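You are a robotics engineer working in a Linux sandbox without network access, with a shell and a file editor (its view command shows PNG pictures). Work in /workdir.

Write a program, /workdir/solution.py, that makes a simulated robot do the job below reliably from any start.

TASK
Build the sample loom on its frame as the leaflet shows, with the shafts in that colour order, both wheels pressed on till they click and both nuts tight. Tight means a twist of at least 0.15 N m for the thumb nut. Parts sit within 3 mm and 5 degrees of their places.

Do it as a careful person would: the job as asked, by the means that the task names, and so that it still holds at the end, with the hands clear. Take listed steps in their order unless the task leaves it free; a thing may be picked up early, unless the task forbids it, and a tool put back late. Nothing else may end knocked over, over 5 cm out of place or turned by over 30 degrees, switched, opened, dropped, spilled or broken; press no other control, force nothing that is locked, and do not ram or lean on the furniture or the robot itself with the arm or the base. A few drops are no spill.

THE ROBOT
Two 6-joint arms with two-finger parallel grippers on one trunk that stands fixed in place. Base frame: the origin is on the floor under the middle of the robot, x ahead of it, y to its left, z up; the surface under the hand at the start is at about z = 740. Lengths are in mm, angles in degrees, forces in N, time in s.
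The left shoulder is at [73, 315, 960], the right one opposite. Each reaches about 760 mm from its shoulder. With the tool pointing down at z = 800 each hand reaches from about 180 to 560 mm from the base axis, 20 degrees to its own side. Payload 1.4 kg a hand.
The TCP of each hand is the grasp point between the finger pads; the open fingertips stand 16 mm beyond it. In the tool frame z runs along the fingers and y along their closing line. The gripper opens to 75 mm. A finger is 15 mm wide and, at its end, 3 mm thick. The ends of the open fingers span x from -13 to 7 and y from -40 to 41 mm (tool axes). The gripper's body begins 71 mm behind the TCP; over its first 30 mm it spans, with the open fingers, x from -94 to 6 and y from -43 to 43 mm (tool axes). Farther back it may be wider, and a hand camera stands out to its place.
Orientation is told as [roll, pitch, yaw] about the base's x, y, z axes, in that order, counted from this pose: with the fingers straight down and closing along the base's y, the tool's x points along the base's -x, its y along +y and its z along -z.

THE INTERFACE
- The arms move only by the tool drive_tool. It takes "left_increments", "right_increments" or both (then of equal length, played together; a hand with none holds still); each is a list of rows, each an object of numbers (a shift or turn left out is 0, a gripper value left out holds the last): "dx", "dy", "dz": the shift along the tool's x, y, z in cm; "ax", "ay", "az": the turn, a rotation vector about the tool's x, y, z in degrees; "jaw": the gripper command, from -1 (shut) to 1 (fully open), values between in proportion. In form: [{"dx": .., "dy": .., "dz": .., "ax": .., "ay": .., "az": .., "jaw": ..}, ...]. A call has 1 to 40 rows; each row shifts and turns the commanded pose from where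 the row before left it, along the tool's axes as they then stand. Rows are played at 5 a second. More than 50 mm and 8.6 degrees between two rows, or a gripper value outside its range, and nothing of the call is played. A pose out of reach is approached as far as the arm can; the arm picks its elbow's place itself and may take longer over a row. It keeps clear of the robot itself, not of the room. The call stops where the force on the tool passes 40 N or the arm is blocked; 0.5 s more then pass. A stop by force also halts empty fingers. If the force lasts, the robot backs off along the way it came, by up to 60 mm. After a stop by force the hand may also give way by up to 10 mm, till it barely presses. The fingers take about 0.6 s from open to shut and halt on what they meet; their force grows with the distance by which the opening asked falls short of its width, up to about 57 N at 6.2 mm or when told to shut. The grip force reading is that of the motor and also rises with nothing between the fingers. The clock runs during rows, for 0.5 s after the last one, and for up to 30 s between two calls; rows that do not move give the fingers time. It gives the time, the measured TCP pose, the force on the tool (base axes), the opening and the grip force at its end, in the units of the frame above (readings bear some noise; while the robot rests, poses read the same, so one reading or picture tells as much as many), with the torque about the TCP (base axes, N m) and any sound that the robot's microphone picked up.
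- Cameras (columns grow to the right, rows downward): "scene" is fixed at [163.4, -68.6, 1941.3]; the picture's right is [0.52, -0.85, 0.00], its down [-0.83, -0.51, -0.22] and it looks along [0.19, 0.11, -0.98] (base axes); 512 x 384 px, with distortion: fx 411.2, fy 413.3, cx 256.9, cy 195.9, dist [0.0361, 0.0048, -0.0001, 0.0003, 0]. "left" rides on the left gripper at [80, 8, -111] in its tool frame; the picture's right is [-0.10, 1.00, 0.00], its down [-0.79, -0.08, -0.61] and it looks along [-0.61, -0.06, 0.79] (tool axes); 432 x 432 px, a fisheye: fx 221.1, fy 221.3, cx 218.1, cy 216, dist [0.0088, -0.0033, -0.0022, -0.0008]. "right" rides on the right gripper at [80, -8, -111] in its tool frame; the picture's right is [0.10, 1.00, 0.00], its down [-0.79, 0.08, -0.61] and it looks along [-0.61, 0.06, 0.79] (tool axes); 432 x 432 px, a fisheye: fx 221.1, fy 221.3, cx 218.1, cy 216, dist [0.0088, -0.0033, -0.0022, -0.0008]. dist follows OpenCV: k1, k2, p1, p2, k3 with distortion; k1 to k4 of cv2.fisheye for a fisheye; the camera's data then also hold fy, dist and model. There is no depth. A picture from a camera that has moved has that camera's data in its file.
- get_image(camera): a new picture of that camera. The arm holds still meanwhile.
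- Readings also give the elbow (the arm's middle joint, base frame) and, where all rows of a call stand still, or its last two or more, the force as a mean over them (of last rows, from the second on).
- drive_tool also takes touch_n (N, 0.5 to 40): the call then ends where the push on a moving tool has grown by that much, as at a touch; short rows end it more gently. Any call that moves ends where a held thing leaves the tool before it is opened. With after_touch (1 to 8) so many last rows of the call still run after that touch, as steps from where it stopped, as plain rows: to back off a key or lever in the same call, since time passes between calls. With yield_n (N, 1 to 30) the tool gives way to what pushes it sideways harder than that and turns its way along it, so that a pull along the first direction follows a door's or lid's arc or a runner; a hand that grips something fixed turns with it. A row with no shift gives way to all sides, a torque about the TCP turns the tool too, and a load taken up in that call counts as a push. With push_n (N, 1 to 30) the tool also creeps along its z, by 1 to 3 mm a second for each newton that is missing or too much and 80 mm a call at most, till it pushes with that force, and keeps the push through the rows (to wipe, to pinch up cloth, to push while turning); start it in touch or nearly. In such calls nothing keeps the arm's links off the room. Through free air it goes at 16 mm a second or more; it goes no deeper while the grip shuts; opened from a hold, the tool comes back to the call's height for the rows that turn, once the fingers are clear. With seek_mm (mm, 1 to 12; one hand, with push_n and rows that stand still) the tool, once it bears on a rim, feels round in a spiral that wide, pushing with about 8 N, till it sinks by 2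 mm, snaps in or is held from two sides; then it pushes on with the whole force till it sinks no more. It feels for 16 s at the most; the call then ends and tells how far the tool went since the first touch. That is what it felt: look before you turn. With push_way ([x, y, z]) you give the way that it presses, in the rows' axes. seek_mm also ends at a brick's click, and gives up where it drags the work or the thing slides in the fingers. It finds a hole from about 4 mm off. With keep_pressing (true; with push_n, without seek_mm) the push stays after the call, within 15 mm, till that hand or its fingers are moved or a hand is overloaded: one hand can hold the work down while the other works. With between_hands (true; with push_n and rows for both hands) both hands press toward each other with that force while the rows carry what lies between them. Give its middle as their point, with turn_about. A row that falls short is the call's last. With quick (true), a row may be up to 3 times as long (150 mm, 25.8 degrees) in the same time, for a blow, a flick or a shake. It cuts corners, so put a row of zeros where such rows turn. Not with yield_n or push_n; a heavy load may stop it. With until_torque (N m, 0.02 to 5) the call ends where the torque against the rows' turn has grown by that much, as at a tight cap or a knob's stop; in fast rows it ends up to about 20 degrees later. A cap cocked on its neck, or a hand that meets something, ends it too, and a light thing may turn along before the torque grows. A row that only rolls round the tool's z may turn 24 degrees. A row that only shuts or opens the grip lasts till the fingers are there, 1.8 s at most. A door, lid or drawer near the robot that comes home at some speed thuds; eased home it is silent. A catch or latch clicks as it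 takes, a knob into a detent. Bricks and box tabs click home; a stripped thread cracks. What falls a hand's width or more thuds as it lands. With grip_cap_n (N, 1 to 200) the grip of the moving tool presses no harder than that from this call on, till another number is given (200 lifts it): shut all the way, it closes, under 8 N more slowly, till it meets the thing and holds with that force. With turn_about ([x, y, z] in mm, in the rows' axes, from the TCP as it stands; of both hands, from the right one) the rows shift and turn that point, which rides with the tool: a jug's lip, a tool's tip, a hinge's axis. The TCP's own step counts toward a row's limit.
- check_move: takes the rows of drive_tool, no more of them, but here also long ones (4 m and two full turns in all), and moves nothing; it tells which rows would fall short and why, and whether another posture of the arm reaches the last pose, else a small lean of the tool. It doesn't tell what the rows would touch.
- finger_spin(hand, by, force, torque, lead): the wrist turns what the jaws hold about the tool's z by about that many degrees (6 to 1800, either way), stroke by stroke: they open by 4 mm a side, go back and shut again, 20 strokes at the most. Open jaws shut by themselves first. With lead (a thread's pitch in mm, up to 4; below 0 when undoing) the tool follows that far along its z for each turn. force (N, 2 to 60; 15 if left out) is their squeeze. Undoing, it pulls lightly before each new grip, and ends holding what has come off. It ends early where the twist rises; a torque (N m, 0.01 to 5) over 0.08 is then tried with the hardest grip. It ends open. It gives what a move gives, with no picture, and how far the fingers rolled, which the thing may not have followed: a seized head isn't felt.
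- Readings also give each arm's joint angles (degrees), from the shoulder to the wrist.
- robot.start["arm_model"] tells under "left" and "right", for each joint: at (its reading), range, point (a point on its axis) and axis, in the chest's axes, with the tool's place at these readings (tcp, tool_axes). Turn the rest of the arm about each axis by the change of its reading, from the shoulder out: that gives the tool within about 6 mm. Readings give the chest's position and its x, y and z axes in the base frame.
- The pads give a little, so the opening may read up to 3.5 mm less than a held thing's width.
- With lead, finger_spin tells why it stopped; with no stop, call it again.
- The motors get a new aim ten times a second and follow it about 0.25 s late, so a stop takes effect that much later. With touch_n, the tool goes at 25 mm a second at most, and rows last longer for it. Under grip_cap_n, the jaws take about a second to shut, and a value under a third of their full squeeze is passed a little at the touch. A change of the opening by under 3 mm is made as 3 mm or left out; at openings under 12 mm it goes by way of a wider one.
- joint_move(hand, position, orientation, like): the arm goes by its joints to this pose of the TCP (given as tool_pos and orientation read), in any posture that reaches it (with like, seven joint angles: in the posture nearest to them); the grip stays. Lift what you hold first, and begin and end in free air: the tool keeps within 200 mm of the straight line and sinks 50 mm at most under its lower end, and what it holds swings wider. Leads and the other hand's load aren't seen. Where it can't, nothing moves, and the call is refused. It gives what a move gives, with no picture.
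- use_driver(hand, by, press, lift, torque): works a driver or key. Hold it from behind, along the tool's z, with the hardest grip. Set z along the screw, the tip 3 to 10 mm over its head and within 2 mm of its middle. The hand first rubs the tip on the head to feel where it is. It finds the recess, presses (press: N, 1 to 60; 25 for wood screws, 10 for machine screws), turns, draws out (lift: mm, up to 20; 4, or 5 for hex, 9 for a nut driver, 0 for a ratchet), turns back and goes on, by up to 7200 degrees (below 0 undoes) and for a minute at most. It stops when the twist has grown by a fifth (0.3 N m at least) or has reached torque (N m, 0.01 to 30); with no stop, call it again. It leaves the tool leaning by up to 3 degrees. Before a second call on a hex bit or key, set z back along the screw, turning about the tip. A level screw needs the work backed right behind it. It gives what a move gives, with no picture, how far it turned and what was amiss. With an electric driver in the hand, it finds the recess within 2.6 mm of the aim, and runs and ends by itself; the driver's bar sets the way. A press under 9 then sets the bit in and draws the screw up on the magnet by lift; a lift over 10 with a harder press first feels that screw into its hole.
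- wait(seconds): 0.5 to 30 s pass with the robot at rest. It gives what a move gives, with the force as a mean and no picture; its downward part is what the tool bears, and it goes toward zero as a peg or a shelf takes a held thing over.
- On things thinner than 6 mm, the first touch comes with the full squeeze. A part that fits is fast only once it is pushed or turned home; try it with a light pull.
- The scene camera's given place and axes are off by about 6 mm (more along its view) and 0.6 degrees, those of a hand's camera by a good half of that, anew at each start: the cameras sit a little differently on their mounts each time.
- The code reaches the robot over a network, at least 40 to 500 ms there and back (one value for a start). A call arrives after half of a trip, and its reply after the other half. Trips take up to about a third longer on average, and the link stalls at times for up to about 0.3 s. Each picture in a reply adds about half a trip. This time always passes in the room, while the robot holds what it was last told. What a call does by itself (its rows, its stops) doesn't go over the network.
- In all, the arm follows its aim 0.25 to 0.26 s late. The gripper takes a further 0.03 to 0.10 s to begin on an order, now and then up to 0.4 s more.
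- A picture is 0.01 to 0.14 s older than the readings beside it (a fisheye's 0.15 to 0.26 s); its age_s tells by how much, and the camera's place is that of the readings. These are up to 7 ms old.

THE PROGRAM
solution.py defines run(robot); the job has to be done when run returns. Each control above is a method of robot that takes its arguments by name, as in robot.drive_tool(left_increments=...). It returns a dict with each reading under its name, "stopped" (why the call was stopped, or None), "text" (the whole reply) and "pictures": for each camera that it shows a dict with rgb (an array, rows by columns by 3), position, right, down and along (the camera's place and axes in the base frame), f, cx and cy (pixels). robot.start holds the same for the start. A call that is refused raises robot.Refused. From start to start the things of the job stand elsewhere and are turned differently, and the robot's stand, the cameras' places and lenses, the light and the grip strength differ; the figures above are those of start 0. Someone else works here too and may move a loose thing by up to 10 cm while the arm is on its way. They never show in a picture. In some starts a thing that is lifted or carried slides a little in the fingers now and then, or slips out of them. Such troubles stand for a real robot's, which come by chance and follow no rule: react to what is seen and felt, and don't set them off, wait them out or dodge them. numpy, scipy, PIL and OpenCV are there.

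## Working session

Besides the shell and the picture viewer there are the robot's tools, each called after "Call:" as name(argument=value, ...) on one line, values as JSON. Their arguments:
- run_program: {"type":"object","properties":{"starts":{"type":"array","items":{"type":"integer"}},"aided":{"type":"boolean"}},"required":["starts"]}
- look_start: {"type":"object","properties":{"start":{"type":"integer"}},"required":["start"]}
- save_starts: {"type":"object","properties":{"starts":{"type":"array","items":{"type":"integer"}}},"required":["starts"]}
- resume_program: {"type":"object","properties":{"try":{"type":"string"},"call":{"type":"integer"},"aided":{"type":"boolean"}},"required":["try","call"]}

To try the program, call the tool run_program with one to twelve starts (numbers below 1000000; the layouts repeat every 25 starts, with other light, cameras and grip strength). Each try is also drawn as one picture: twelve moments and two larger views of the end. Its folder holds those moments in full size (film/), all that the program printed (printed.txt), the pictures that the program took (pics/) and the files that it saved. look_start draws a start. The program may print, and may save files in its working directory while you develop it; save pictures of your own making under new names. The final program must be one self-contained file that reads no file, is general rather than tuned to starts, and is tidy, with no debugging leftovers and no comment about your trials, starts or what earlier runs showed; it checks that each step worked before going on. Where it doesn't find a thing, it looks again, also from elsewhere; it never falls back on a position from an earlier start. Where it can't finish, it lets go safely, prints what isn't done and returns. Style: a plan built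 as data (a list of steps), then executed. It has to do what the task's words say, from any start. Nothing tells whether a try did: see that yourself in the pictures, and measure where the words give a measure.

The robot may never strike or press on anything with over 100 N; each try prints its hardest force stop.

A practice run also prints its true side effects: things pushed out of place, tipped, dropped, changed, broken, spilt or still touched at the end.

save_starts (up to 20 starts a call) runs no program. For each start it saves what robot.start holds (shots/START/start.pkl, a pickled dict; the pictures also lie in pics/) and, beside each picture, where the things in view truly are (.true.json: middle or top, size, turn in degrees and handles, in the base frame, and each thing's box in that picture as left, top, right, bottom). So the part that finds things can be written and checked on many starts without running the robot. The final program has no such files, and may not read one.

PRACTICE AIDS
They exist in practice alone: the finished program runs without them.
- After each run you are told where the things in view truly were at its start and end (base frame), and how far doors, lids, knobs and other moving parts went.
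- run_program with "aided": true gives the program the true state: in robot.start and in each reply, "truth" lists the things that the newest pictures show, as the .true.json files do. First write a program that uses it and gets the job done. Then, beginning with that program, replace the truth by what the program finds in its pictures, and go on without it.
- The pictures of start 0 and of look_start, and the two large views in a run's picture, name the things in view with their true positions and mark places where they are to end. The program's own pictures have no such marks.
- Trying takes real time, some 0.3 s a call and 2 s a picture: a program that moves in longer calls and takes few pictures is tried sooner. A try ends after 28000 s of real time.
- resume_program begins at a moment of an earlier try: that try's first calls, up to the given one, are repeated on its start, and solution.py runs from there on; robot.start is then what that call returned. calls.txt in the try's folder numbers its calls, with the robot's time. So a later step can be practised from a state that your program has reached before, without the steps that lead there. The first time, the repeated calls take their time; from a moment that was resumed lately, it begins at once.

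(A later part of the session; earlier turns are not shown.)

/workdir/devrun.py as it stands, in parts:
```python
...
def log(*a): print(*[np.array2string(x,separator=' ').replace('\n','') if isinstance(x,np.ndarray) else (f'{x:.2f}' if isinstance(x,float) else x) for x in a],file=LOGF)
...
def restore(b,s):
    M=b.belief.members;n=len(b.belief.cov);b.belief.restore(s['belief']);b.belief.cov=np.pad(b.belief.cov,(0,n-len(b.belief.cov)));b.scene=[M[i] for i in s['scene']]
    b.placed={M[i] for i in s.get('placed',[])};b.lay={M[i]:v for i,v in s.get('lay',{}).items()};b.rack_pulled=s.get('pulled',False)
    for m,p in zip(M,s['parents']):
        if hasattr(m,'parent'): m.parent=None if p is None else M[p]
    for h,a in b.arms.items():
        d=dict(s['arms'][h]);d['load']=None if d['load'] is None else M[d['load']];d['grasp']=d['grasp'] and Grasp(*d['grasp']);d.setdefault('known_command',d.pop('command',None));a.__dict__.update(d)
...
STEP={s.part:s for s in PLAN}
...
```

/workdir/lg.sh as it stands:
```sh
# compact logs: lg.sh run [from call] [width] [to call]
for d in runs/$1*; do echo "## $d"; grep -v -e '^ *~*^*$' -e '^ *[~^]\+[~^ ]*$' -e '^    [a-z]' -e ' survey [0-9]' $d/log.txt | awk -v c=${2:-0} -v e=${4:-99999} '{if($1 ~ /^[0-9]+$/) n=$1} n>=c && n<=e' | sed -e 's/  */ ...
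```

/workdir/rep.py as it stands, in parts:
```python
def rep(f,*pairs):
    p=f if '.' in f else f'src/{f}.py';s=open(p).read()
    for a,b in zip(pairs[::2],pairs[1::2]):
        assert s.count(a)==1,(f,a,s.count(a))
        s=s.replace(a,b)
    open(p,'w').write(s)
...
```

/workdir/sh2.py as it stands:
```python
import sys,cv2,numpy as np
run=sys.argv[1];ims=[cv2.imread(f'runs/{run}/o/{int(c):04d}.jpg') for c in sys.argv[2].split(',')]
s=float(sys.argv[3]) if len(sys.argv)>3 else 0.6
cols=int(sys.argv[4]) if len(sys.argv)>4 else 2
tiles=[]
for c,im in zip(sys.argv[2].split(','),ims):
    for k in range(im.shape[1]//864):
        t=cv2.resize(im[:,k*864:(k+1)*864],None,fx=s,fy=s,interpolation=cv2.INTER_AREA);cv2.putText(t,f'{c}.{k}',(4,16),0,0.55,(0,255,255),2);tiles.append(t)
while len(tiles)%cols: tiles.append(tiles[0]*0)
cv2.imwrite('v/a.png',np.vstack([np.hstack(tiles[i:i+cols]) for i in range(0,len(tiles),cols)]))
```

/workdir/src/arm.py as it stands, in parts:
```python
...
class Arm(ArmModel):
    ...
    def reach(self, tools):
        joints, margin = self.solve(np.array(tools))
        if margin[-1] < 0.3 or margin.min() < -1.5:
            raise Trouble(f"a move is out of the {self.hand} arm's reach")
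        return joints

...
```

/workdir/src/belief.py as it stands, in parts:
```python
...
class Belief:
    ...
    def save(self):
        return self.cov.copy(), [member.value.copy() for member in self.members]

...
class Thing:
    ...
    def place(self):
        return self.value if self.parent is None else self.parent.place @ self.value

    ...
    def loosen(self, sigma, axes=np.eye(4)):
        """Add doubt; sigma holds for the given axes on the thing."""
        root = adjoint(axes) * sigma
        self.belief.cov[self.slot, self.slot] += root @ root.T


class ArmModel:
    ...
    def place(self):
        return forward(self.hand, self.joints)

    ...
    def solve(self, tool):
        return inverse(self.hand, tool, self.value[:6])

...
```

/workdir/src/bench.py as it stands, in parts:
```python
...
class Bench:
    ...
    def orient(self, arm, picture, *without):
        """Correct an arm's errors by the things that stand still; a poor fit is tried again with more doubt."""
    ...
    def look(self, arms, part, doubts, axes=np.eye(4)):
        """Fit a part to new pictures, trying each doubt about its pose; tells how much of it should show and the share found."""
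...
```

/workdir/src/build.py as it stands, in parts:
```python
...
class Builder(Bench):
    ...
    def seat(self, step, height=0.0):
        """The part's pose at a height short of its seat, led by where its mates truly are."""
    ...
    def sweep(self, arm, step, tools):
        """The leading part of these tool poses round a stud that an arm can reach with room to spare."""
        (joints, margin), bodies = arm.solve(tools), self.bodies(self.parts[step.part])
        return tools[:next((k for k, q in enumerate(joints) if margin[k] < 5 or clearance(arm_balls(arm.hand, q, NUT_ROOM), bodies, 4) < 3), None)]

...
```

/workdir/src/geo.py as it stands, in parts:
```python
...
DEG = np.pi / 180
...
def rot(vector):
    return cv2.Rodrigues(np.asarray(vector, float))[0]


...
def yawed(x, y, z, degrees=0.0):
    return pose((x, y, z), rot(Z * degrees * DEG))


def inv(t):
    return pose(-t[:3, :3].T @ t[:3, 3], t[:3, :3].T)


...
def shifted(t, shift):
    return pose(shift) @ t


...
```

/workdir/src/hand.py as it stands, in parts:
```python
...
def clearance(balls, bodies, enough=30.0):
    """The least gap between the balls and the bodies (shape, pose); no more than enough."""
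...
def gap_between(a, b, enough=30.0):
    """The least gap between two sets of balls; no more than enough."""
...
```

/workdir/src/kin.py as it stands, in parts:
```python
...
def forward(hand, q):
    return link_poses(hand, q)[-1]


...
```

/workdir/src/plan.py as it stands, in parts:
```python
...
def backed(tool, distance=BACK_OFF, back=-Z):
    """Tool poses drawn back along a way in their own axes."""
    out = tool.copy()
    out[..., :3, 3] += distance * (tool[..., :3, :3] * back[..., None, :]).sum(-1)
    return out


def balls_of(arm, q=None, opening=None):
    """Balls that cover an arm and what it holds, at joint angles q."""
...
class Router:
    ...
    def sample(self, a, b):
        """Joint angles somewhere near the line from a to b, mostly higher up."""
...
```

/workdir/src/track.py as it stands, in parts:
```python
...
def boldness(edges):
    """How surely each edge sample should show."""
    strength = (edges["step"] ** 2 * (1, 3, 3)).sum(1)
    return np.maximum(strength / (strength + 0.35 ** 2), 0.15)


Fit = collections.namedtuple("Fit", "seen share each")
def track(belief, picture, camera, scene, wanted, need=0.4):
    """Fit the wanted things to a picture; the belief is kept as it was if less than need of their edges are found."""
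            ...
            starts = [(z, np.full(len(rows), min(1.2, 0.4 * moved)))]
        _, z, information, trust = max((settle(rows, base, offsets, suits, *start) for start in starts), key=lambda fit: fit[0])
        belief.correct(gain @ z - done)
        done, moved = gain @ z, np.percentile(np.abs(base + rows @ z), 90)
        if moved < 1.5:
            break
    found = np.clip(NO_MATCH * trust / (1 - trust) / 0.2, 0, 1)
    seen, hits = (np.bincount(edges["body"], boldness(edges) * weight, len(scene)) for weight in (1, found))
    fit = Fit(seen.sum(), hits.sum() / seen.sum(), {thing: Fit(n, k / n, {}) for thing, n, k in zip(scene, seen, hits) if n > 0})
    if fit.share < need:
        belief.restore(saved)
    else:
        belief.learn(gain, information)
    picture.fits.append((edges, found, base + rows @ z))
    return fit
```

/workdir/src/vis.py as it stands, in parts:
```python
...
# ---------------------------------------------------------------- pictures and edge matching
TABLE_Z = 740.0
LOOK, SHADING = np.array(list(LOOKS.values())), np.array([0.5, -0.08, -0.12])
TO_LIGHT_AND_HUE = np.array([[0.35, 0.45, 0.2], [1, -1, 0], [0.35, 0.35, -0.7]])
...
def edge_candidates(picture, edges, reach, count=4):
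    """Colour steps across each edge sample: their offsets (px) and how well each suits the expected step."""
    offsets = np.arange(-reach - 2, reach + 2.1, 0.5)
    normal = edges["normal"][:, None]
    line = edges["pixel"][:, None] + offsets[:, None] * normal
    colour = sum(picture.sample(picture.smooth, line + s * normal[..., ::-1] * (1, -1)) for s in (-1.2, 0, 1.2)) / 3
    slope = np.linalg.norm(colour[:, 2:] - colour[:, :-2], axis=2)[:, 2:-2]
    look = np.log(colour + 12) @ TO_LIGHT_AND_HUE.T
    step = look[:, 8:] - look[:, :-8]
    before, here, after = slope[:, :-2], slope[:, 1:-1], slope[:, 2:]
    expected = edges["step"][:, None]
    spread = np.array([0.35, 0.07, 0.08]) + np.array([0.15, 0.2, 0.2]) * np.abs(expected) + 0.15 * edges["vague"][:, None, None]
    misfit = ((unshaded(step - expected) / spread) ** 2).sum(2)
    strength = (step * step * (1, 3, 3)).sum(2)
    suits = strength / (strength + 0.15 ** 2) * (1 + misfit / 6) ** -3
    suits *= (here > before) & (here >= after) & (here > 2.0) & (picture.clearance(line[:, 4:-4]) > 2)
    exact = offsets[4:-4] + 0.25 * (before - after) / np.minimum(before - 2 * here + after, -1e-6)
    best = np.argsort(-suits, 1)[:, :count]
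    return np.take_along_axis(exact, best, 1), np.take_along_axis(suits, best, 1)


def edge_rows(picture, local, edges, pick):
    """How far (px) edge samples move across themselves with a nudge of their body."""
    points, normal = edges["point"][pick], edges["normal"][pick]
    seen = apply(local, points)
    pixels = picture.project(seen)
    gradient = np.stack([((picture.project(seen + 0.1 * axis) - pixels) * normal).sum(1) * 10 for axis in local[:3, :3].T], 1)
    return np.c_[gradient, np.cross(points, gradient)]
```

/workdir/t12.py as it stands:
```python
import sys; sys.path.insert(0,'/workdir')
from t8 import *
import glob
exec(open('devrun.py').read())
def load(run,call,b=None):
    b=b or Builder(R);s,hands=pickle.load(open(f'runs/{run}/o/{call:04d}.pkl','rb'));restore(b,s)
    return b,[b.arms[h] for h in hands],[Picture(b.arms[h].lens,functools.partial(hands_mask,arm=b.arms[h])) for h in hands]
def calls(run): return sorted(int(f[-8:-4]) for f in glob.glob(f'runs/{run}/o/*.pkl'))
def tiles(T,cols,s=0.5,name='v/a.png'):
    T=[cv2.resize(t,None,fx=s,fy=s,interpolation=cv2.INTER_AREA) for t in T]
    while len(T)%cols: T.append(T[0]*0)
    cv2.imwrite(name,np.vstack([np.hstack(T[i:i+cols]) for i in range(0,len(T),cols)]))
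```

View /workdir/v/a.png

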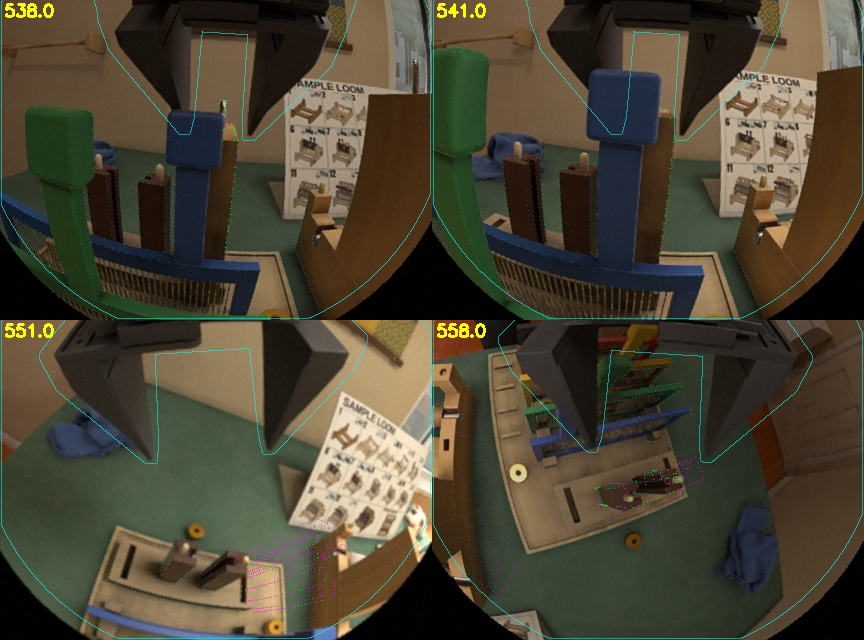

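```bash
cd /workdir; f(){ sh lg.sh $1 $2 105 $3 | grep -v -e ' look ' -e found -e 'stroke' -e 'nut at'; }; f 033_start48 837 925; f 033_start48 1085 1300;  f 033_start48 1379 1422 | head -20
```

```text
## runs/033_start48
 837 1676s seated? [[-1.2 -0.3 0 ] [-0.7 -0.3 0 ]] [0.2 0 ] 262.01 0.78
=== right nut call 837 t 1676 real 2883 cpu 188
 845 1694s chain right c=5.3 p=[-9 0 22] z=[0.7 0 -0.7] y=[0 1 0] |
 855 1723s closing [2.4 -2.3 0.2 0.7 0.6 -0.6] [0.4 0.9 -2.1 1.7 0.3 0.8]
 859 1729s chain right c=0.0 p=[-10 -0 20] z=[0.7 0 -0.7] y=[0 1 0] |
 876 1762s at [[2.6 -2.2]] [19.4]
 880 1768s at [[1 -1.4]] [19.1]
 884 1773s at [[0.4 -0.3]] [20.7]
 885 1778s entered [[0.1 -0.3 0 ]] [6.8]
 886 1784s worked 3.00 [[0.2 -2.3 0 ]] [6.2]
 890 1790s moved? frame False
 892 1814s swung? 0.58 [0 0 0 0 0 0]
 892 1814s at [[19.5 -48.8]] [8.7]
 897 1820s moved? tray True
 897 1820s seated? [[22.5 -53.1 0 ]] [8.3] 76.25 0.51
 904 1845s seated? [[22.5 -53.1 0 ]] [8.3] 49.91 0.25
 907 1850s moved? frame True
 907 1850s seated? [[18.3 -56.1 0 ]] [5.3] 50.33 0.30
 907 1850s TROUBLE it does not sit in its place
 923 1922s TROUBLE something held up the right arm
## runs/033_start48
1087 2613s chain left c=0.0 p=[-9 0 21] z=[0.7 0 -0.7] y=[-0 1 -0] |
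1099 2638s at [[1.8 -1.3]] [22.9]
1103 2644s at [[0.1 0.4]] [19.7]
1104 2649s entered [[-0.3 0.7 0 ]] [6.7]
1105 2655s worked 3.00 [[-0.4 0.2 0 ]] [5.6]
1109 2660s at [[0.1 -1 ]] [6.3]
1115 2667s seated? [[-0.1 -2.4 0 ]] [6.6] 107.25 0.72
1115 2667s sweep right 104 [0.2 0.6 -0.8]
 >> drive_tool left hand out of reach, approached as far as the arm can: row 3 (row 3: the arm can't take
1116 2670s TROUBLE the left arm was stopped: out of reach
1116 2670s sweep right 104 [0.2 0.6 -0.8]
1234 2944s TROUBLE the jaws missed it
1236 2947s sweep right 120 [0.1 0.7 -0.7]
 >> stopped drive_tool stopped in row 1 (right hand): the held thing left the tool; the commanded pose is
1250 2974s TROUBLE the right arm was stopped: stopped in row 1 (right hand): the held thing left the tool
1253 2978s sweep right 120 [0.1 0.7 -0.7]
=== left beater arm call 1271 t 3014 real 5801 cpu 667
1271 3014s chain left c=1.0 p=[-1 0 79] z=[0.8 0 -0.6] y=[0 1 0] |
1281 3041s closing [-0.4 -0.4 0.9 -0.1 0.1 0.1] [0 -0.2 -0.1 0.4 0 -0.2]
1285 3046s chain left c=0.0 p=[0 0 79] z=[0.8 0 -0.7] y=[-0 1 0] |
1298 3074s at [[0.1 1.2] [0.1 1.3]] [29.1 29 ]
1299 3080s entered [[1.5 0.1 0 ] [1.5 0.2 0 ]] [14.3 14.3]
1300 3082s glided [[1.7 -0.4 0 ] [1.7 -0.4 0 ]] [0.1 0.1]
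## runs/033_start48
1379 3238s seated? [[-0.1 -0.4 0 ] [-0.1 -0.3 0 ]] [0.3 0.3] 96.11 0.84
=== reed call 1379 t 3238 real 6204 cpu 696
1379 3238s chain left c=1.9 p=[0 98 87] z=[0 -0.8 -0.6] y=[-1 0 0] | right c=6.8 p=[0 39 95] z=[0 0.3 -0.
1392 3272s closing [-0.3 -0.6 0.6 0 -0.1 0 ] [0.1 -0.3 -0.1 0.2 -0.1 -0.1]
1396 3278s chain left c=0.0 p=[-1 97 87] z=[0 -0.8 -0.6] y=[-1 -0 -0] | right c=6.8 p=[0 39 95] z=[0 0.3 
1415 3312s closing [0.3 -0.6 0.1 0.2 0.3 0.1] [-0 -0.1 0.2 -0.1 0.1 0.1]
1421 3319s chain right c=0.0 p=[-0 39 94] z=[-0 0.3 -0.9] y=[-1 -0 0] |
1422 3324s TROUBLE a move is out of the right arm's reach
1422 3324s chain right c=0.0 p=[-0 39 94] z=[-0 0.3 -0.9] y=[-1 -0 0] |
1422 3324s TROUBLE a move is out of the right arm's reach
1422 3324s chain right c=0.0 p=[-0 39 94] z=[-0 0.3 -0.9] y=[-1 -0 0] |
1422 3324s TROUBLE a move is out of the right arm's reach
1422 3324s chain right c=0.0 p=[-0 39 94] z=[-0 0.3 -0.9] y=[-1 -0 0] |
1422 3324s TROUBLE a move is out of the right arm's reach
1422 3324s chain right c=0.0 p=[-0 39 94] z=[-0 0.3 -0.9] y=[-1 -0 0] |
1422 3324s TROUBLE a move is out of the right arm's reach
1422 3324s chain right c=0.0 p=[-0 39 94] z=[-0 0.3 -0.9] y=[-1 -0 0] |
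1422 3324s TROUBLE a move is out of the right arm's reach
1422 3324s chain right c=0.0 p=[-0 39 94] z=[-0 0.3 -0.9] y=[-1 -0 0] |
```

```bash
cd /workdir; g(){ sh lg.sh $1 $2 105 $3 | grep -e 'stroke' -e 'nut at' -e sweep -e TROUBLE | awk '/stroke/{printf "(%s %s %s %s) ",$4,$5,$6,$7;next} /nut at/{printf "\n%s %s%s%s%s%s ",$1,$5,$6,$7,$8,$9;next} {print "\n"$0}' | cut -c1-150; echo; }; g 033_start38 873 1016; g 033_start30 1283 1406;  g 033_start29 1400 1542
```

```text
 926 1865s sweep right 144 [0.2 0.6 -0.8]

935 [[1.1-1.30]][5.6] (4 0 0.01 41.80) (18 20 0.02 26.60) (18 20 0.06 27.10) (18 20 0.05 26.60) (18 20 0.07 27.10) 
957 [[1.3-1.30]][4.8] (18 20 0.04 26.80) (18 20 0.07 27.10) (18 20 0.05 26.80) (18 20 0.06 26.90) 
975 [[1.6-1.50]][3.2] (18 20 0.02 26.90) (18 20 0.08 26.60) (18 20 0.04 27.00) (18 20 0.05 26.50) 
993 [[1.8-1.60]][1.8] (18 20 0.08 27.10) (18 20 0.07 26.50) (18 20 0.03 27.10) (18 20 0.14 27.00) 
1011 [[2.1-1.70]][0.2] (4 46 0.35 26.20) 


1285 3938s TROUBLE something held up the left arm

1286 3940s sweep right 136 [0.1 0.4 -0.9]

1288 3947s TROUBLE something held up the left arm

1289 3949s sweep right 136 [0.1 0.4 -0.9]

1299 [[-1.9-5.40]][6.7] (4 0 0.02 42.40) (17 20 0.04 26.80) (17 20 0.06 26.50) (17 20 0.04 26.50) (17 20 0.01 27.00) 
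1321 [[-0.8-1.50]][4.9] (17 20 0.10 26.80) (17 20 -0.01 26.50) (17 20 0.06 26.80) (17 20 0.03 27.00) 
1339 [[-1-10]][3.8] (17 20 0.06 26.50) (17 20 0.05 26.50) (17 20 0.03 26.30) (17 20 0.06 27.00) 
1357 [[-1-0.80]][2.7] (17 20 0.03 26.80) (17 20 0.08 26.30) (17 20 0.07 26.50) (17 20 0.03 27.00) 
1375 [[-0.8-0.90]][0.7] (4 46 0.03 26.50) 
1384 4194s TROUBLE the right arm was stopped: stopped in row 13 (right hand): the held thing left the too

1386 4197s sweep right 144 [0.1 0.6 -0.8]

1391 [[-0.9-0.70]][-0.1] (4 0 0.01 42.40) (18 20 0.14 27.00) 
1401 [[-1-0.60]][0.4] (4 46 0.28 26.00) 


1424 3214s sweep right 136 [-0.1 0.6 -0.8]

1429 [[0.9-0.80]][5.8] (4 0 -0.01 41.70) (17 20 0.07 26.50) (17 20 0.06 26.90) (17 20 0.06 26.90) (17 20 0.03 26.50) 
1451 [[0.8-0.50]][4.1] (17 20 0.06 26.90) (17 20 0.05 26.90) (17 20 0.04 26.50) (17 20 0.04 26.50) 
1469 [[0.8-0.30]][2.5] (17 20 0.04 26.90) (17 20 0.05 26.90) (17 20 0.06 26.50) (17 20 0.03 26.50) 
1487 [[0.7-0.70]][1.2] (4 46 -0.00 26.10) (17 20 0.02 26.50) (4 46 0.02 26.10) (17 20 0.03 26.50) (4 46 -0.00 26.10) (17 20 0.09 26.50) 
1513 [[0.6-0.80]][-0.2] (4 46 0.06 26.10) 
1522 3441s TROUBLE the right arm was stopped: stopped in row 15 (right hand): the held thing left the too

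1524 3444s sweep right 136 [-0.1 0.6 -0.8]

1529 [[0.5-0.80]][-0.8] (4 0 -0.00 42.50) (17 20 0.01 26.90) (4 46 0.31 26.10) 
```

```bash
cd /workdir; sed -n '884,892p' runs/033_start48/calls.txt | tr '\n' ';'; cat > t16.py <<'EOF'
from t12 import *
for c in (884,890):
    b,_,_=load('033_start48',c)
    for a in b.arms.values(): print(c,a.hand,a.joints/DEG,(a.known_command-a.q)/DEG,a.place[:3,3],a.reply[a.hand+'_wrist_force'])
    print(gap_between(balls_of(b.arms['left']),balls_of(b.arms['right']),90), b.frame.place[:3,3])
b,_,_=load('033_start48',884);arm=b.arms['right'];st=STEP['right nut'];seat=b.seat(st);tool=shifted(arm.place,-Z*14)
T=b.sweep(arm,st,np.array([seat@yawed(0,0,0,-a)@inv(seat)@tool for a in range(0,100,5)]))
for q in arm.reach(T)[::3]: print(q/DEG,forward('right',q)[:3,3],gap_between(balls_of(b.arms['left']),balls_of(arm,q),90))
EOF
python3 t16.py; python3 sh2.py 033_start48 884,892 0.5 2
```

```text
884 1773.7 s get_image;885 1778.4 s drive_tool;886 1784.1 s drive_tool;887 1788.9 s drive_tool;888 1790.1 s wait;889 1790.3 s get_image;890 1790.5 s get_image;891 1814.3 s wait;892 1814.5 s get_image;884 left [ 67.9  34.4  92.7  -5.8 123.8 -97.4] [ 0.3  0.5  0.6 -0.7  0.4 -0.4] [ 391.4 -174.4  985.2] [0.1, -0.7, 0.6]
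884 right [  0.6  19.7  81.   53.   51.8 -50.7] [ 0.6 -1.7  2.4 -2.5  0.7  1.3] [ 495.1 -219.  1006.9] [0.4, -0.3, 0.1]
51.605259091596935 [477.  -95.4 734.6]
890 left [ 65.1  32.6  94.9   1.3 137.2 -93. ] [  3.4   2.4  -1.6  -7.9 -13.   -4.8] [ 414.9 -103.3  986.2] [-8.6, 28.4, 3.0]
890 right [ 16.9  18.9  87.   41.6 127.1  33.2] [ 5.6  0.5 -0.2  7.2 -1.2 13.9] [ 509.9 -248.4  993.8] [8.8, -21.3, -4.1]
-17.886423050682698 [477.  -95.4 734.6]
[  0.6  19.7  84.3  49.8  51.8 -50.7] [ 495.1 -219.   992.9] 47.210683802694305
[  3.   12.7  94.7  36.4  61.  -32.9] [ 492.7 -217.5  992.9] 31.624487891209988
[  6.4   8.4 101.   28.5  72.8 -17.6] [ 490.8 -215.4  993. ] 23.113980077308803
[ 10.4   6.5 103.6  25.2  86.1  -3.7] [ 489.5 -212.9  993. ] 1.2271023407476775
[ 14.5   7.  102.9  26.2  99.7   9.8] [ 488.9 -210.1  993. ] -18.09247004231404
[ 18.3   9.9  98.7  31.5 112.4  24.2] [ 489.1 -207.2  993. ] -9.007609049588014
[ 21.3  15.3  90.7  41.8 123.2  40.6] [ 489.9 -204.5  993. ] 0.5913159170433957[ WARN:0@0.012] global loadsave.cpp:275 findDecoder imread_('runs/033_start48/o/0892.jpg'): can't open/read file: check file path/integrity
Traceback (most recent call last):
  File "/workdir/sh2.py", line 7, in <module>
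    for k in range(im.shape[1]//864):
                   ^^^^^^^^
AttributeError: 'NoneType' object has no attribute 'shape'
```

View /workdir/v/a.png

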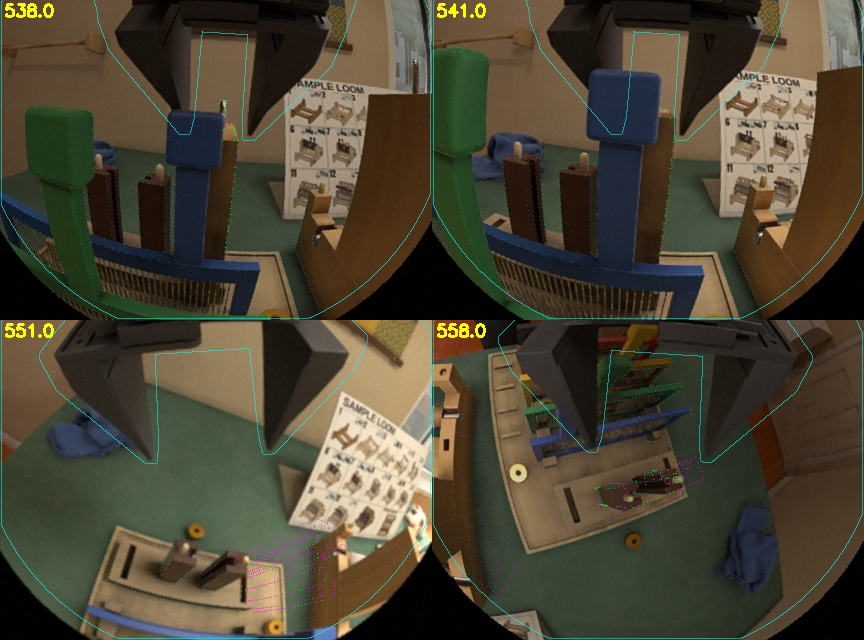

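```bash
cd /workdir; cp -r src src_033; cat rep.py; cat > /tmp/e.py <<'EOF'
from rep import *
rep('vis','''    look = np.log(colour + 12) @ TO_LIGHT_AND_HUE.T
    step = look[:, 8:] - look[:, :-8]
    before, here, after = slope[:, :-2], slope[:, 1:-1], slope[:, 2:]
    expected = edges["step"][:, None]
    spread = np.array([0.35, 0.07, 0.08]) + np.array([0.15, 0.2, 0.2]) * np.abs(expected) + 0.15 * edges["vague"][:, None, None]
''','''    light, clipped = np.log(colour + 12), colour > BURNT_OUT
    rise, expected = light[:, 8:] - light[:, :-8], edges["step"][:, None] @ np.linalg.inv(TO_LIGHT_AND_HUE.T)
    expected = np.where(np.where(expected > rise, clipped[:, 8:], clipped[:, :-8]), rise, expected) @ TO_LIGHT_AND_HUE.T
    step, before, here, after = rise @ TO_LIGHT_AND_HUE.T, slope[:, :-2], slope[:, 1:-1], slope[:, 2:]
    spread = np.array([0.35, 0.07, 0.08]) + np.array([0.15, 0.2, 0.2]) * np.abs(edges["step"][:, None]) + 0.15 * edges["vague"][:, None, None]
''')
rep('vis','TABLE_Z = 740.0','TABLE_Z, BURNT_OUT = 740.0, 238')
rep('vis','''def edge_rows(''','''def lies_on_edge(picture, edges, shifts):
    """Whether the picture changes across each shifted edge sample, in whatever colours; and whether it could, not being burnt out."""
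    normal, spots = edges["normal"][:, None, None], edges["pixel"] + edges["normal"] * shifts[:, None]
    grid = spots[:, None, None] + np.arange(-4, 4.1, 0.5)[:, None, None] * normal + np.array([-2, 0, 2])[:, None] * normal[..., ::-1] * (1, -1)
    colour = picture.sample(picture.smooth, grid.reshape(len(spots), -1, 2)).reshape(*grid.shape[:3], 3)
    light = np.log(colour + 12)
    across = np.linalg.norm((light[:, 3:] - light[:, :-3]).mean(2), axis=2)
    along = np.linalg.norm((light[:, 5:12, 2] - light[:, 5:12, 0]).mean(1), axis=1) * 1.5 / 4
    peak = across[:, 5:9].max(1)
    return (peak > 0.035) & (peak > 2.5 * along) & (peak > 0.9 * across[:, 3:11].max(1)), colour[:, 2:-2].min((1, 2, 3)) < BURNT_OUT - 8


def edge_rows(''')
rep('track','''    fit = Fit(seen.sum()''','''    picture.extra = (*lies_on_edge(picture, edges, base + rows @ z), found, boldness(edges))
    fit = Fit(seen.sum()''')
EOF
PYTHONPATH=. python3 /tmp/e.py
cat > t17.py <<'EOF'
from t12 import *
import re
# pick-time looks: measures at the true place and at wrong places
run=sys.argv[1];out=[];rng=np.random.default_rng(0)
L=[(int(m[1]),m[2],float(m[3])) for m in re.finditer(r'(?m)^ *(\d+) +\d+s look (\w+) \d share ([\d.]+)',open(f'runs/{run}/log.txt').read())]
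lim=int(sys.argv[2]);b=Builder(R);have=set(calls(run))
L=[l for l in L if l[0]<lim and l[0] in have];L=[l for l in L if l[2]<0.55][:25]+[l for l in L if l[2]>=0.55][::6]
for call,kind,old in L:
    b,arms,pics=load(run,call,b);arm,p=arms[0],pics[0]
    c=[t for t in b.scene if t.kind==kind]
    if not c: continue
    part=min(c,key=lambda t:np.linalg.norm(t.place[:3,3]-arm.place[:3,3]))
    b.find_moved=lambda *a:None;b.orient(arm,p,part);S=b.belief.save()
    for neg in (0,1,1):
        b.belief.restore(S)
        if neg:
            a=rng.uniform(0,7);w=shifted(part.place,rng.uniform(25,50)*np.array([np.cos(a),np.sin(a),0]));w[:3,:3]=rot(Z*rng.choice([-1,1])*rng.uniform(15,40)*DEG)@w[:3,:3];part.value=inv(part.parent.place)@w
        part.loosen(spread(3,2) if neg or old<0.55 else spread(1,1));f=track(b.belief,p,arm.camera,b.scene,[part],0.0)
        if f.seen>10: out.append((run,call,kind,isinstance(part.parent,Arm),neg,old,f.seen,f.share,p.extra))
pickle.dump(out,open(f'/tmp/pres_{run}.pkl','wb'))
EOF
(for r in "033_start30 760" "033_start26 1160" "033_start38 1040"; do python3 t17.py $r; done) & (for r in "033_start27 1172" "033_start29 900" "033_start48 840" "033_start32 540"; do python3 t17.py $r; done); wait
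cat > t18.py <<'EOF'
import pickle,glob,numpy as np
D=[x for f in sorted(glob.glob('/tmp/pres_*.pkl')) for x in pickle.load(open(f,'rb'))]
def m(x):
    on,ok,found,bold=x[8];w=bold*ok;return (w*found).sum()/(w.sum()+1),(w*on).sum()/(w.sum()+1),(w*np.maximum(found,on)).sum()/(w.sum()+1),(w*(found+on)/2).sum()/(w.sum()+1)
np.set_printoptions(precision=2,suppress=True,linewidth=200)
for name,sel in (('pos good',lambda x:not x[4] and x[5]>=.55),('pos low',lambda x:not x[4] and x[5]<.55),('neg',lambda x:x[4])):
    M=np.array([(x[7],*m(x)) for x in D if sel(x)]);print(name,len(M));print(np.percentile(M,[2,10,50,90,98],0).T)
for x in D:
    if not x[4] and m(x)[3]<0.5: print(x[0][-2:],x[1],x[2],'held'*x[3],x[5],int(x[6]),np.array([x[7],*m(x)]))
EOF
python3 t18.py
```

```text
def rep(f,*pairs):
    p=f if '.' in f else f'src/{f}.py';s=open(p).read()
    for a,b in zip(pairs[::2],pairs[1::2]):
        assert s.count(a)==1,(f,a,s.count(a))
        s=s.replace(a,b)
    open(p,'w').write(s)
def between(f,a,b,new):
    p=f if '.' in f else f'src/{f}.py';s=open(p).read();i=s.index(a);j=s.index(b,i) if b else len(s);open(p,'w').write(s[:i]+new+s[j:])
pos good 134
[[0.47 0.61 0.83 0.94 0.99]
 [0.46 0.6  0.82 0.91 0.96]
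 [0.55 0.67 0.81 0.93 0.97]
 [0.64 0.79 0.92 0.97 0.98]
 [0.52 0.68 0.82 0.9  0.95]]
pos low 112
[[0.07 0.21 0.55 0.75 0.84]
 [0.07 0.21 0.54 0.74 0.82]
 [0.1  0.23 0.68 0.87 0.89]
 [0.16 0.31 0.76 0.91 0.96]
 [0.1  0.22 0.62 0.8  0.85]]
neg 493
[[0.02 0.06 0.15 0.35 0.55]
 [0.02 0.06 0.15 0.35 0.54]
 [0.01 0.06 0.17 0.39 0.56]
 [0.08 0.14 0.26 0.5  0.65]
 [0.04 0.08 0.16 0.37 0.54]]
26 363 wheel  0.36 44 [0.38 0.37 0.54 0.67 0.45]
26 369 wheel  0.12 51 [0.12 0.11 0.15 0.22 0.13]
26 378 wheel  0.41 24 [0.45 0.44 0.42 0.49 0.43]
26 405 wheel  0.47 12 [0.33 0.3  0.13 0.31 0.22]
26 421 wheel  0.05 54 [0.05 0.05 0.11 0.14 0.08]
26 429 wheel  0.34 14 [0.4  0.38 0.37 0.38 0.37]
26 435 wheel  0.13 44 [0.14 0.14 0.37 0.42 0.25]
26 583 beam  0.21 88 [0.21 0.21 0.29 0.36 0.25]
26 1027 top  0.2 40 [0.51 0.5  0.42 0.62 0.46]
27 159 wheel  0.33 39 [0.23 0.22 0.18 0.29 0.2 ]
27 204 wheel  0.2 47 [0.12 0.12 0.13 0.22 0.13]
27 220 wheel  0.19 32 [0.24 0.23 0.28 0.43 0.25]
27 269 wheel  0.53 13 [0.58 0.54 0.46 0.56 0.5 ]
27 365 wheel  0.23 14 [0.21 0.2  0.14 0.28 0.17]
27 370 wheel  0.04 51 [0.06 0.06 0.14 0.17 0.1 ]
27 383 wheel  0.37 46 [0.4  0.39 0.42 0.56 0.41]
27 394 wheel  0.11 32 [0.13 0.13 0.09 0.16 0.11]
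27 410 wheel  0.01 33 [0.02 0.02 0.09 0.11 0.05]
27 433 wheel  0.34 20 [0.41 0.39 0.5  0.51 0.45]
29 356 beam held 0.48 30 [0.35 0.34 0.38 0.52 0.36]
30 43 top  0.3 102 [0.28 0.33 0.37 0.39 0.35]
30 296 wheel held 0.41 26 [0.43 0.42 0.55 0.67 0.48]
30 416 beam  0.34 43 [0.31 0.31 0.43 0.47 0.37]
32 431 beam  0.1 134 [0.13 0.13 0.1  0.16 0.11]
32 434 beam  0.08 137 [0.15 0.15 0.19 0.24 0.17]
32 424 beam  0.94 53 [0.29 0.28 0.43 0.47 0.36]
38 935 nut  0.54 62 [0.51 0.5  0.35 0.56 0.43]
38 957 nut  0.38 66 [0.43 0.43 0.55 0.68 0.49]
38 1011 nut  0.39 58 [0.45 0.45 0.43 0.61 0.44]
38 1023 nut  0.13 39 [0.11 0.11 0.22 0.26 0.17]
38 331 beam  0.93 57 [0.18 0.18 0.21 0.28 0.2 ]
48 214 wheel held 0.21 15 [0.26 0.24 0.63 0.68 0.43]
```

```bash
cd /workdir; python3 sh2.py 033_start26 96,99 0.6 2; grep -h 'seated?' runs/033*/log.txt -B1 | grep -A1 'look roller' | grep seated | cut -c1-100 | sed 's/  */ /g'; python3 -c "
import pickle
for c in (551,558):
    s,h=pickle.load(open(f'runs/033_start32/o/{c:04d}.pkl','rb'));print(h,{k:a['opening'] for k,a in s['arms'].items()})
"; cat > /tmp/t.py <<'EOF'
import json,glob
for f in sorted(glob.glob('/workdir/runs/033*/*.json'))[:5]: print(f)
EOF
python3 /tmp/t.py; ls runs/033_start26 | grep -v cp_
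```

```text
 91 217s seated? [[-0.3 3.3 0. ] [-0.6 3.3 0. ]] [1.8 0.5] 143.49 0.85
 96 230s seated? [[-0.8 3.4 0. ] [-0.3 3.4 0. ]] [1.1 0.9] 89.01 0.82
 99 234s seated? [[-0.7 3.4 0. ] [-0.7 3.4 0. ]] [1. 1.4] 92.70 0.85
 144 337s seated? [[ 0.3 -0.2 0. ] [-0.5 -0.2 0. ]] [-0.7 1.2] 126.17 0.90
 192 437s seated? [[ 0.9 0.3 0. ] [-0. 0.3 0. ]] [-0.6 -0.1] 102.50 0.82
1647 4434s seated? [[ 0.6 -0.1 0. ] [ 0.7 -0.1 0. ]] [-0.3 0.4] 62.80 0.83
 79 173s seated? [[-0.8 0.5 0. ] [-0.7 0.5 0. ]] [ 2. -0.1] 107.25 0.76
 126 268s seated? [[-0.1 0.4 0. ] [-0.6 0.4 0. ]] [ 0.7 -0.1] 103.89 0.80
1727 4228s seated? [[ 1.1 -0.7 0. ] [-0.8 -0.7 0. ]] [-1.3 0.1] 64.11 0.80
 112 350s seated? [[ 0.3 -0.2 0. ] [ 0.3 -0.2 0. ]] [-1.4 0.7] 130.49 0.71
 154 423s seated? [[ 0.6 0.9 0. ] [-0.3 1. 0. ]] [-1.9 0.5] 118.01 0.77
 109 231s seated? [[ 0.5 -0.1 0. ] [-0.6 -0.1 0. ]] [-0.2 1.1] 136.87 0.88
 155 317s seated? [[ 2.6 -0. 0. ] [-0.8 0. 0. ]] [-1.7 0.6] 88.92 0.80
1811 5293s seated? [[ 0.6 -0.4 0. ] [ 1. -0.4 0. ]] [ 0.3 -0.2] 75.33 0.84
 104 211s seated? [[-0.6 0.2 0. ] [-0.9 0.2 0. ]] [ 0.6 -0.3] 166.47 0.73
 148 295s seated? [[ 0. -0.5 0. ] [-0.3 -0.5 0. ]] [0.5 0.8] 140.58 0.78
 89 185s seated? [[ 0.4 -1.1 0. ] [-0.1 -1.1 0. ]] [ 1. -0.8] 164.64 0.78
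 132 261s seated? [[0.7 0.1 0. ] [1.6 0.1 0. ]] [ 0.6 -1.2] 106.00 0.78
1320 2806s seated? [[ 0.6 0.2 0. ] [-0.5 0.2 0. ]] [-0.1 0.7] 23.67 0.71
 88 183s seated? [[-0.4 0.7 0. ] [-0.7 0.7 0. ]] [1.5 1.1] 96.37 0.76
 129 259s seated? [[0.1 0.2 0. ] [0.1 0.2 0. ]] [1.2 0.2] 130.18 0.84
1478 3451s seated? [[0.3 0.3 0. ] [1. 0.3 0. ]] [-0.2 -0.7] 75.12 0.83
['left'] {'left': 75.0, 'right': 4.6}
['right'] {'left': 75.0, 'right': 75.0}
calls.txt
film
film.png
log.txt
o
pics
printed.txt
solution.py
```

View /workdir/v/a.png

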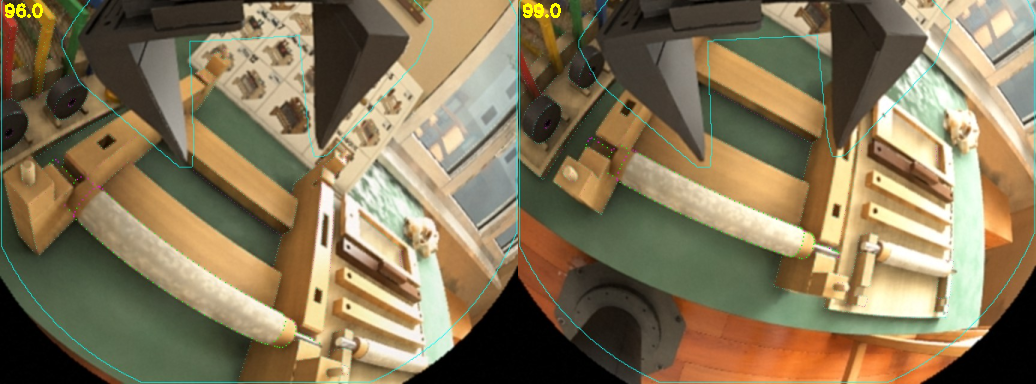

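```bash
cd /workdir; cat > t16.py <<'EOF'
from t12 import *
b,arms,_=load('033_start27',138);arm=arms[0];w=b.parts['front wheel']
for d in (0,6,12,18,24):
    B=balls_of(arm,arm.solve(backed(arm.place,-d))[0],64)
    print(d,[(t.kind,round(clearance(B[B[:,3]>0],[(t.shape,t.place)]),1),round(clearance(B[B[:,3]==0],[(t.shape,t.place)]),1)) for t in b.scene if clearance(B,[(t.shape,t.place)])<15])
print((arm.known_command-arm.q)/DEG)
EOF
python3 t16.py; cat t14.py; cat strays.py | head -30
```

```text
0 [('frame', np.float64(11.4), np.float64(4.0)), ('wheel', 30.0, np.float64(12.5))]
6 [('frame', np.float64(6.9), np.float64(2.9)), ('wheel', 30.0, np.float64(9.7))]
12 [('frame', np.float64(3.2), np.float64(1.9)), ('roller', np.float64(14.0), np.float64(20.9)), ('yellow', 30.0, np.float64(13.0)), ('wheel', 30.0, np.float64(8.2))]
18 [('frame', np.float64(0.8), np.float64(2.4)), ('roller', np.float64(9.1), np.float64(20.5)), ('rack', 30.0, np.float64(12.8)), ('yellow', np.float64(26.1), np.float64(9.0)), ('wheel', 30.0, np.float64(7.6))]
24 [('frame', np.float64(0.4), np.float64(1.4)), ('roller', np.float64(4.3), np.float64(20.1)), ('rack', 30.0, np.float64(7.8)), ('reed', 30.0, np.float64(13.7)), ('yellow', np.float64(20.3), np.float64(7.5)), ('wheel', 30.0, np.float64(7.6)), ('wheel', 30.0, np.float64(14.8))]
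[ 0.2  1.5 -0.4 -0.4  0.4  0.4]
import sys; sys.path.insert(0,'/workdir')
from t8 import *
from strays import STRAY
import build
build.relay=lambda *a:[]
for s in eval(sys.argv[1]):
    b=layout(s);b.fixtures['leaflet'].value=b.frame.value@yawed(248,-40,0)@LEAFLET_LEAN
    for st in PLAN[:13]: b.parts[st.part].put(b.frame,st.seat,spread(1,1))
    out=[]
    for st,p in ((PLAN[14],(183,-140,8)),(PLAN[13],STRAY.get(s))):
        if p is None: continue
        b.parts['left nut'].value=b.parts['right nut'].value=pose((0,0,-100));nut=b.parts[st.part];nut.value=pose(p);t=time.time()
        try: h,=b.chain(st);out.append(f'{h.arm.hand[0]} c={h.cost:4.1f} {h.grasp.family[0]*12},{h.grasp.family[1]} {time.time()-t:.0f}s')
        except Trouble as e:
            G=grasps_on('nut',nut.shape)
            f=lambda A:A.arm.hand[0]+str(sorted({h.grasp.family[0]*12 for h in A.holds(1)}))
            out.append('NONE pick '+' '.join(f(Access(a,'nut',nut.place,G,picking_stops,b.bodies(nut))) for a in b.arms.values())+' place '+' '.join(f(b.access(a,st,G)) for a in b.arms.values()))
    print(s,b.frame.place[:2,3],' | '.join(out),flush=True)
STRAY={0:(282,-137,8),1:(324,1,0),2:(381,-34,0),3:(315,39,0),4:(359,-43,0),5:(365,51,0),6:(364,49,0),7:(347,26,0),8:(353,-1,0),9:(366,10,0),10:(318,-134,0),11:(350,-76,0),16:(419,-63,0),17:(263,-140,8),18:(340,14,0),19:(334,-129,0),20:(353,46,0),21:(330,-154,0),22:(366,-93,0),24:(327,-3,0)}
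```

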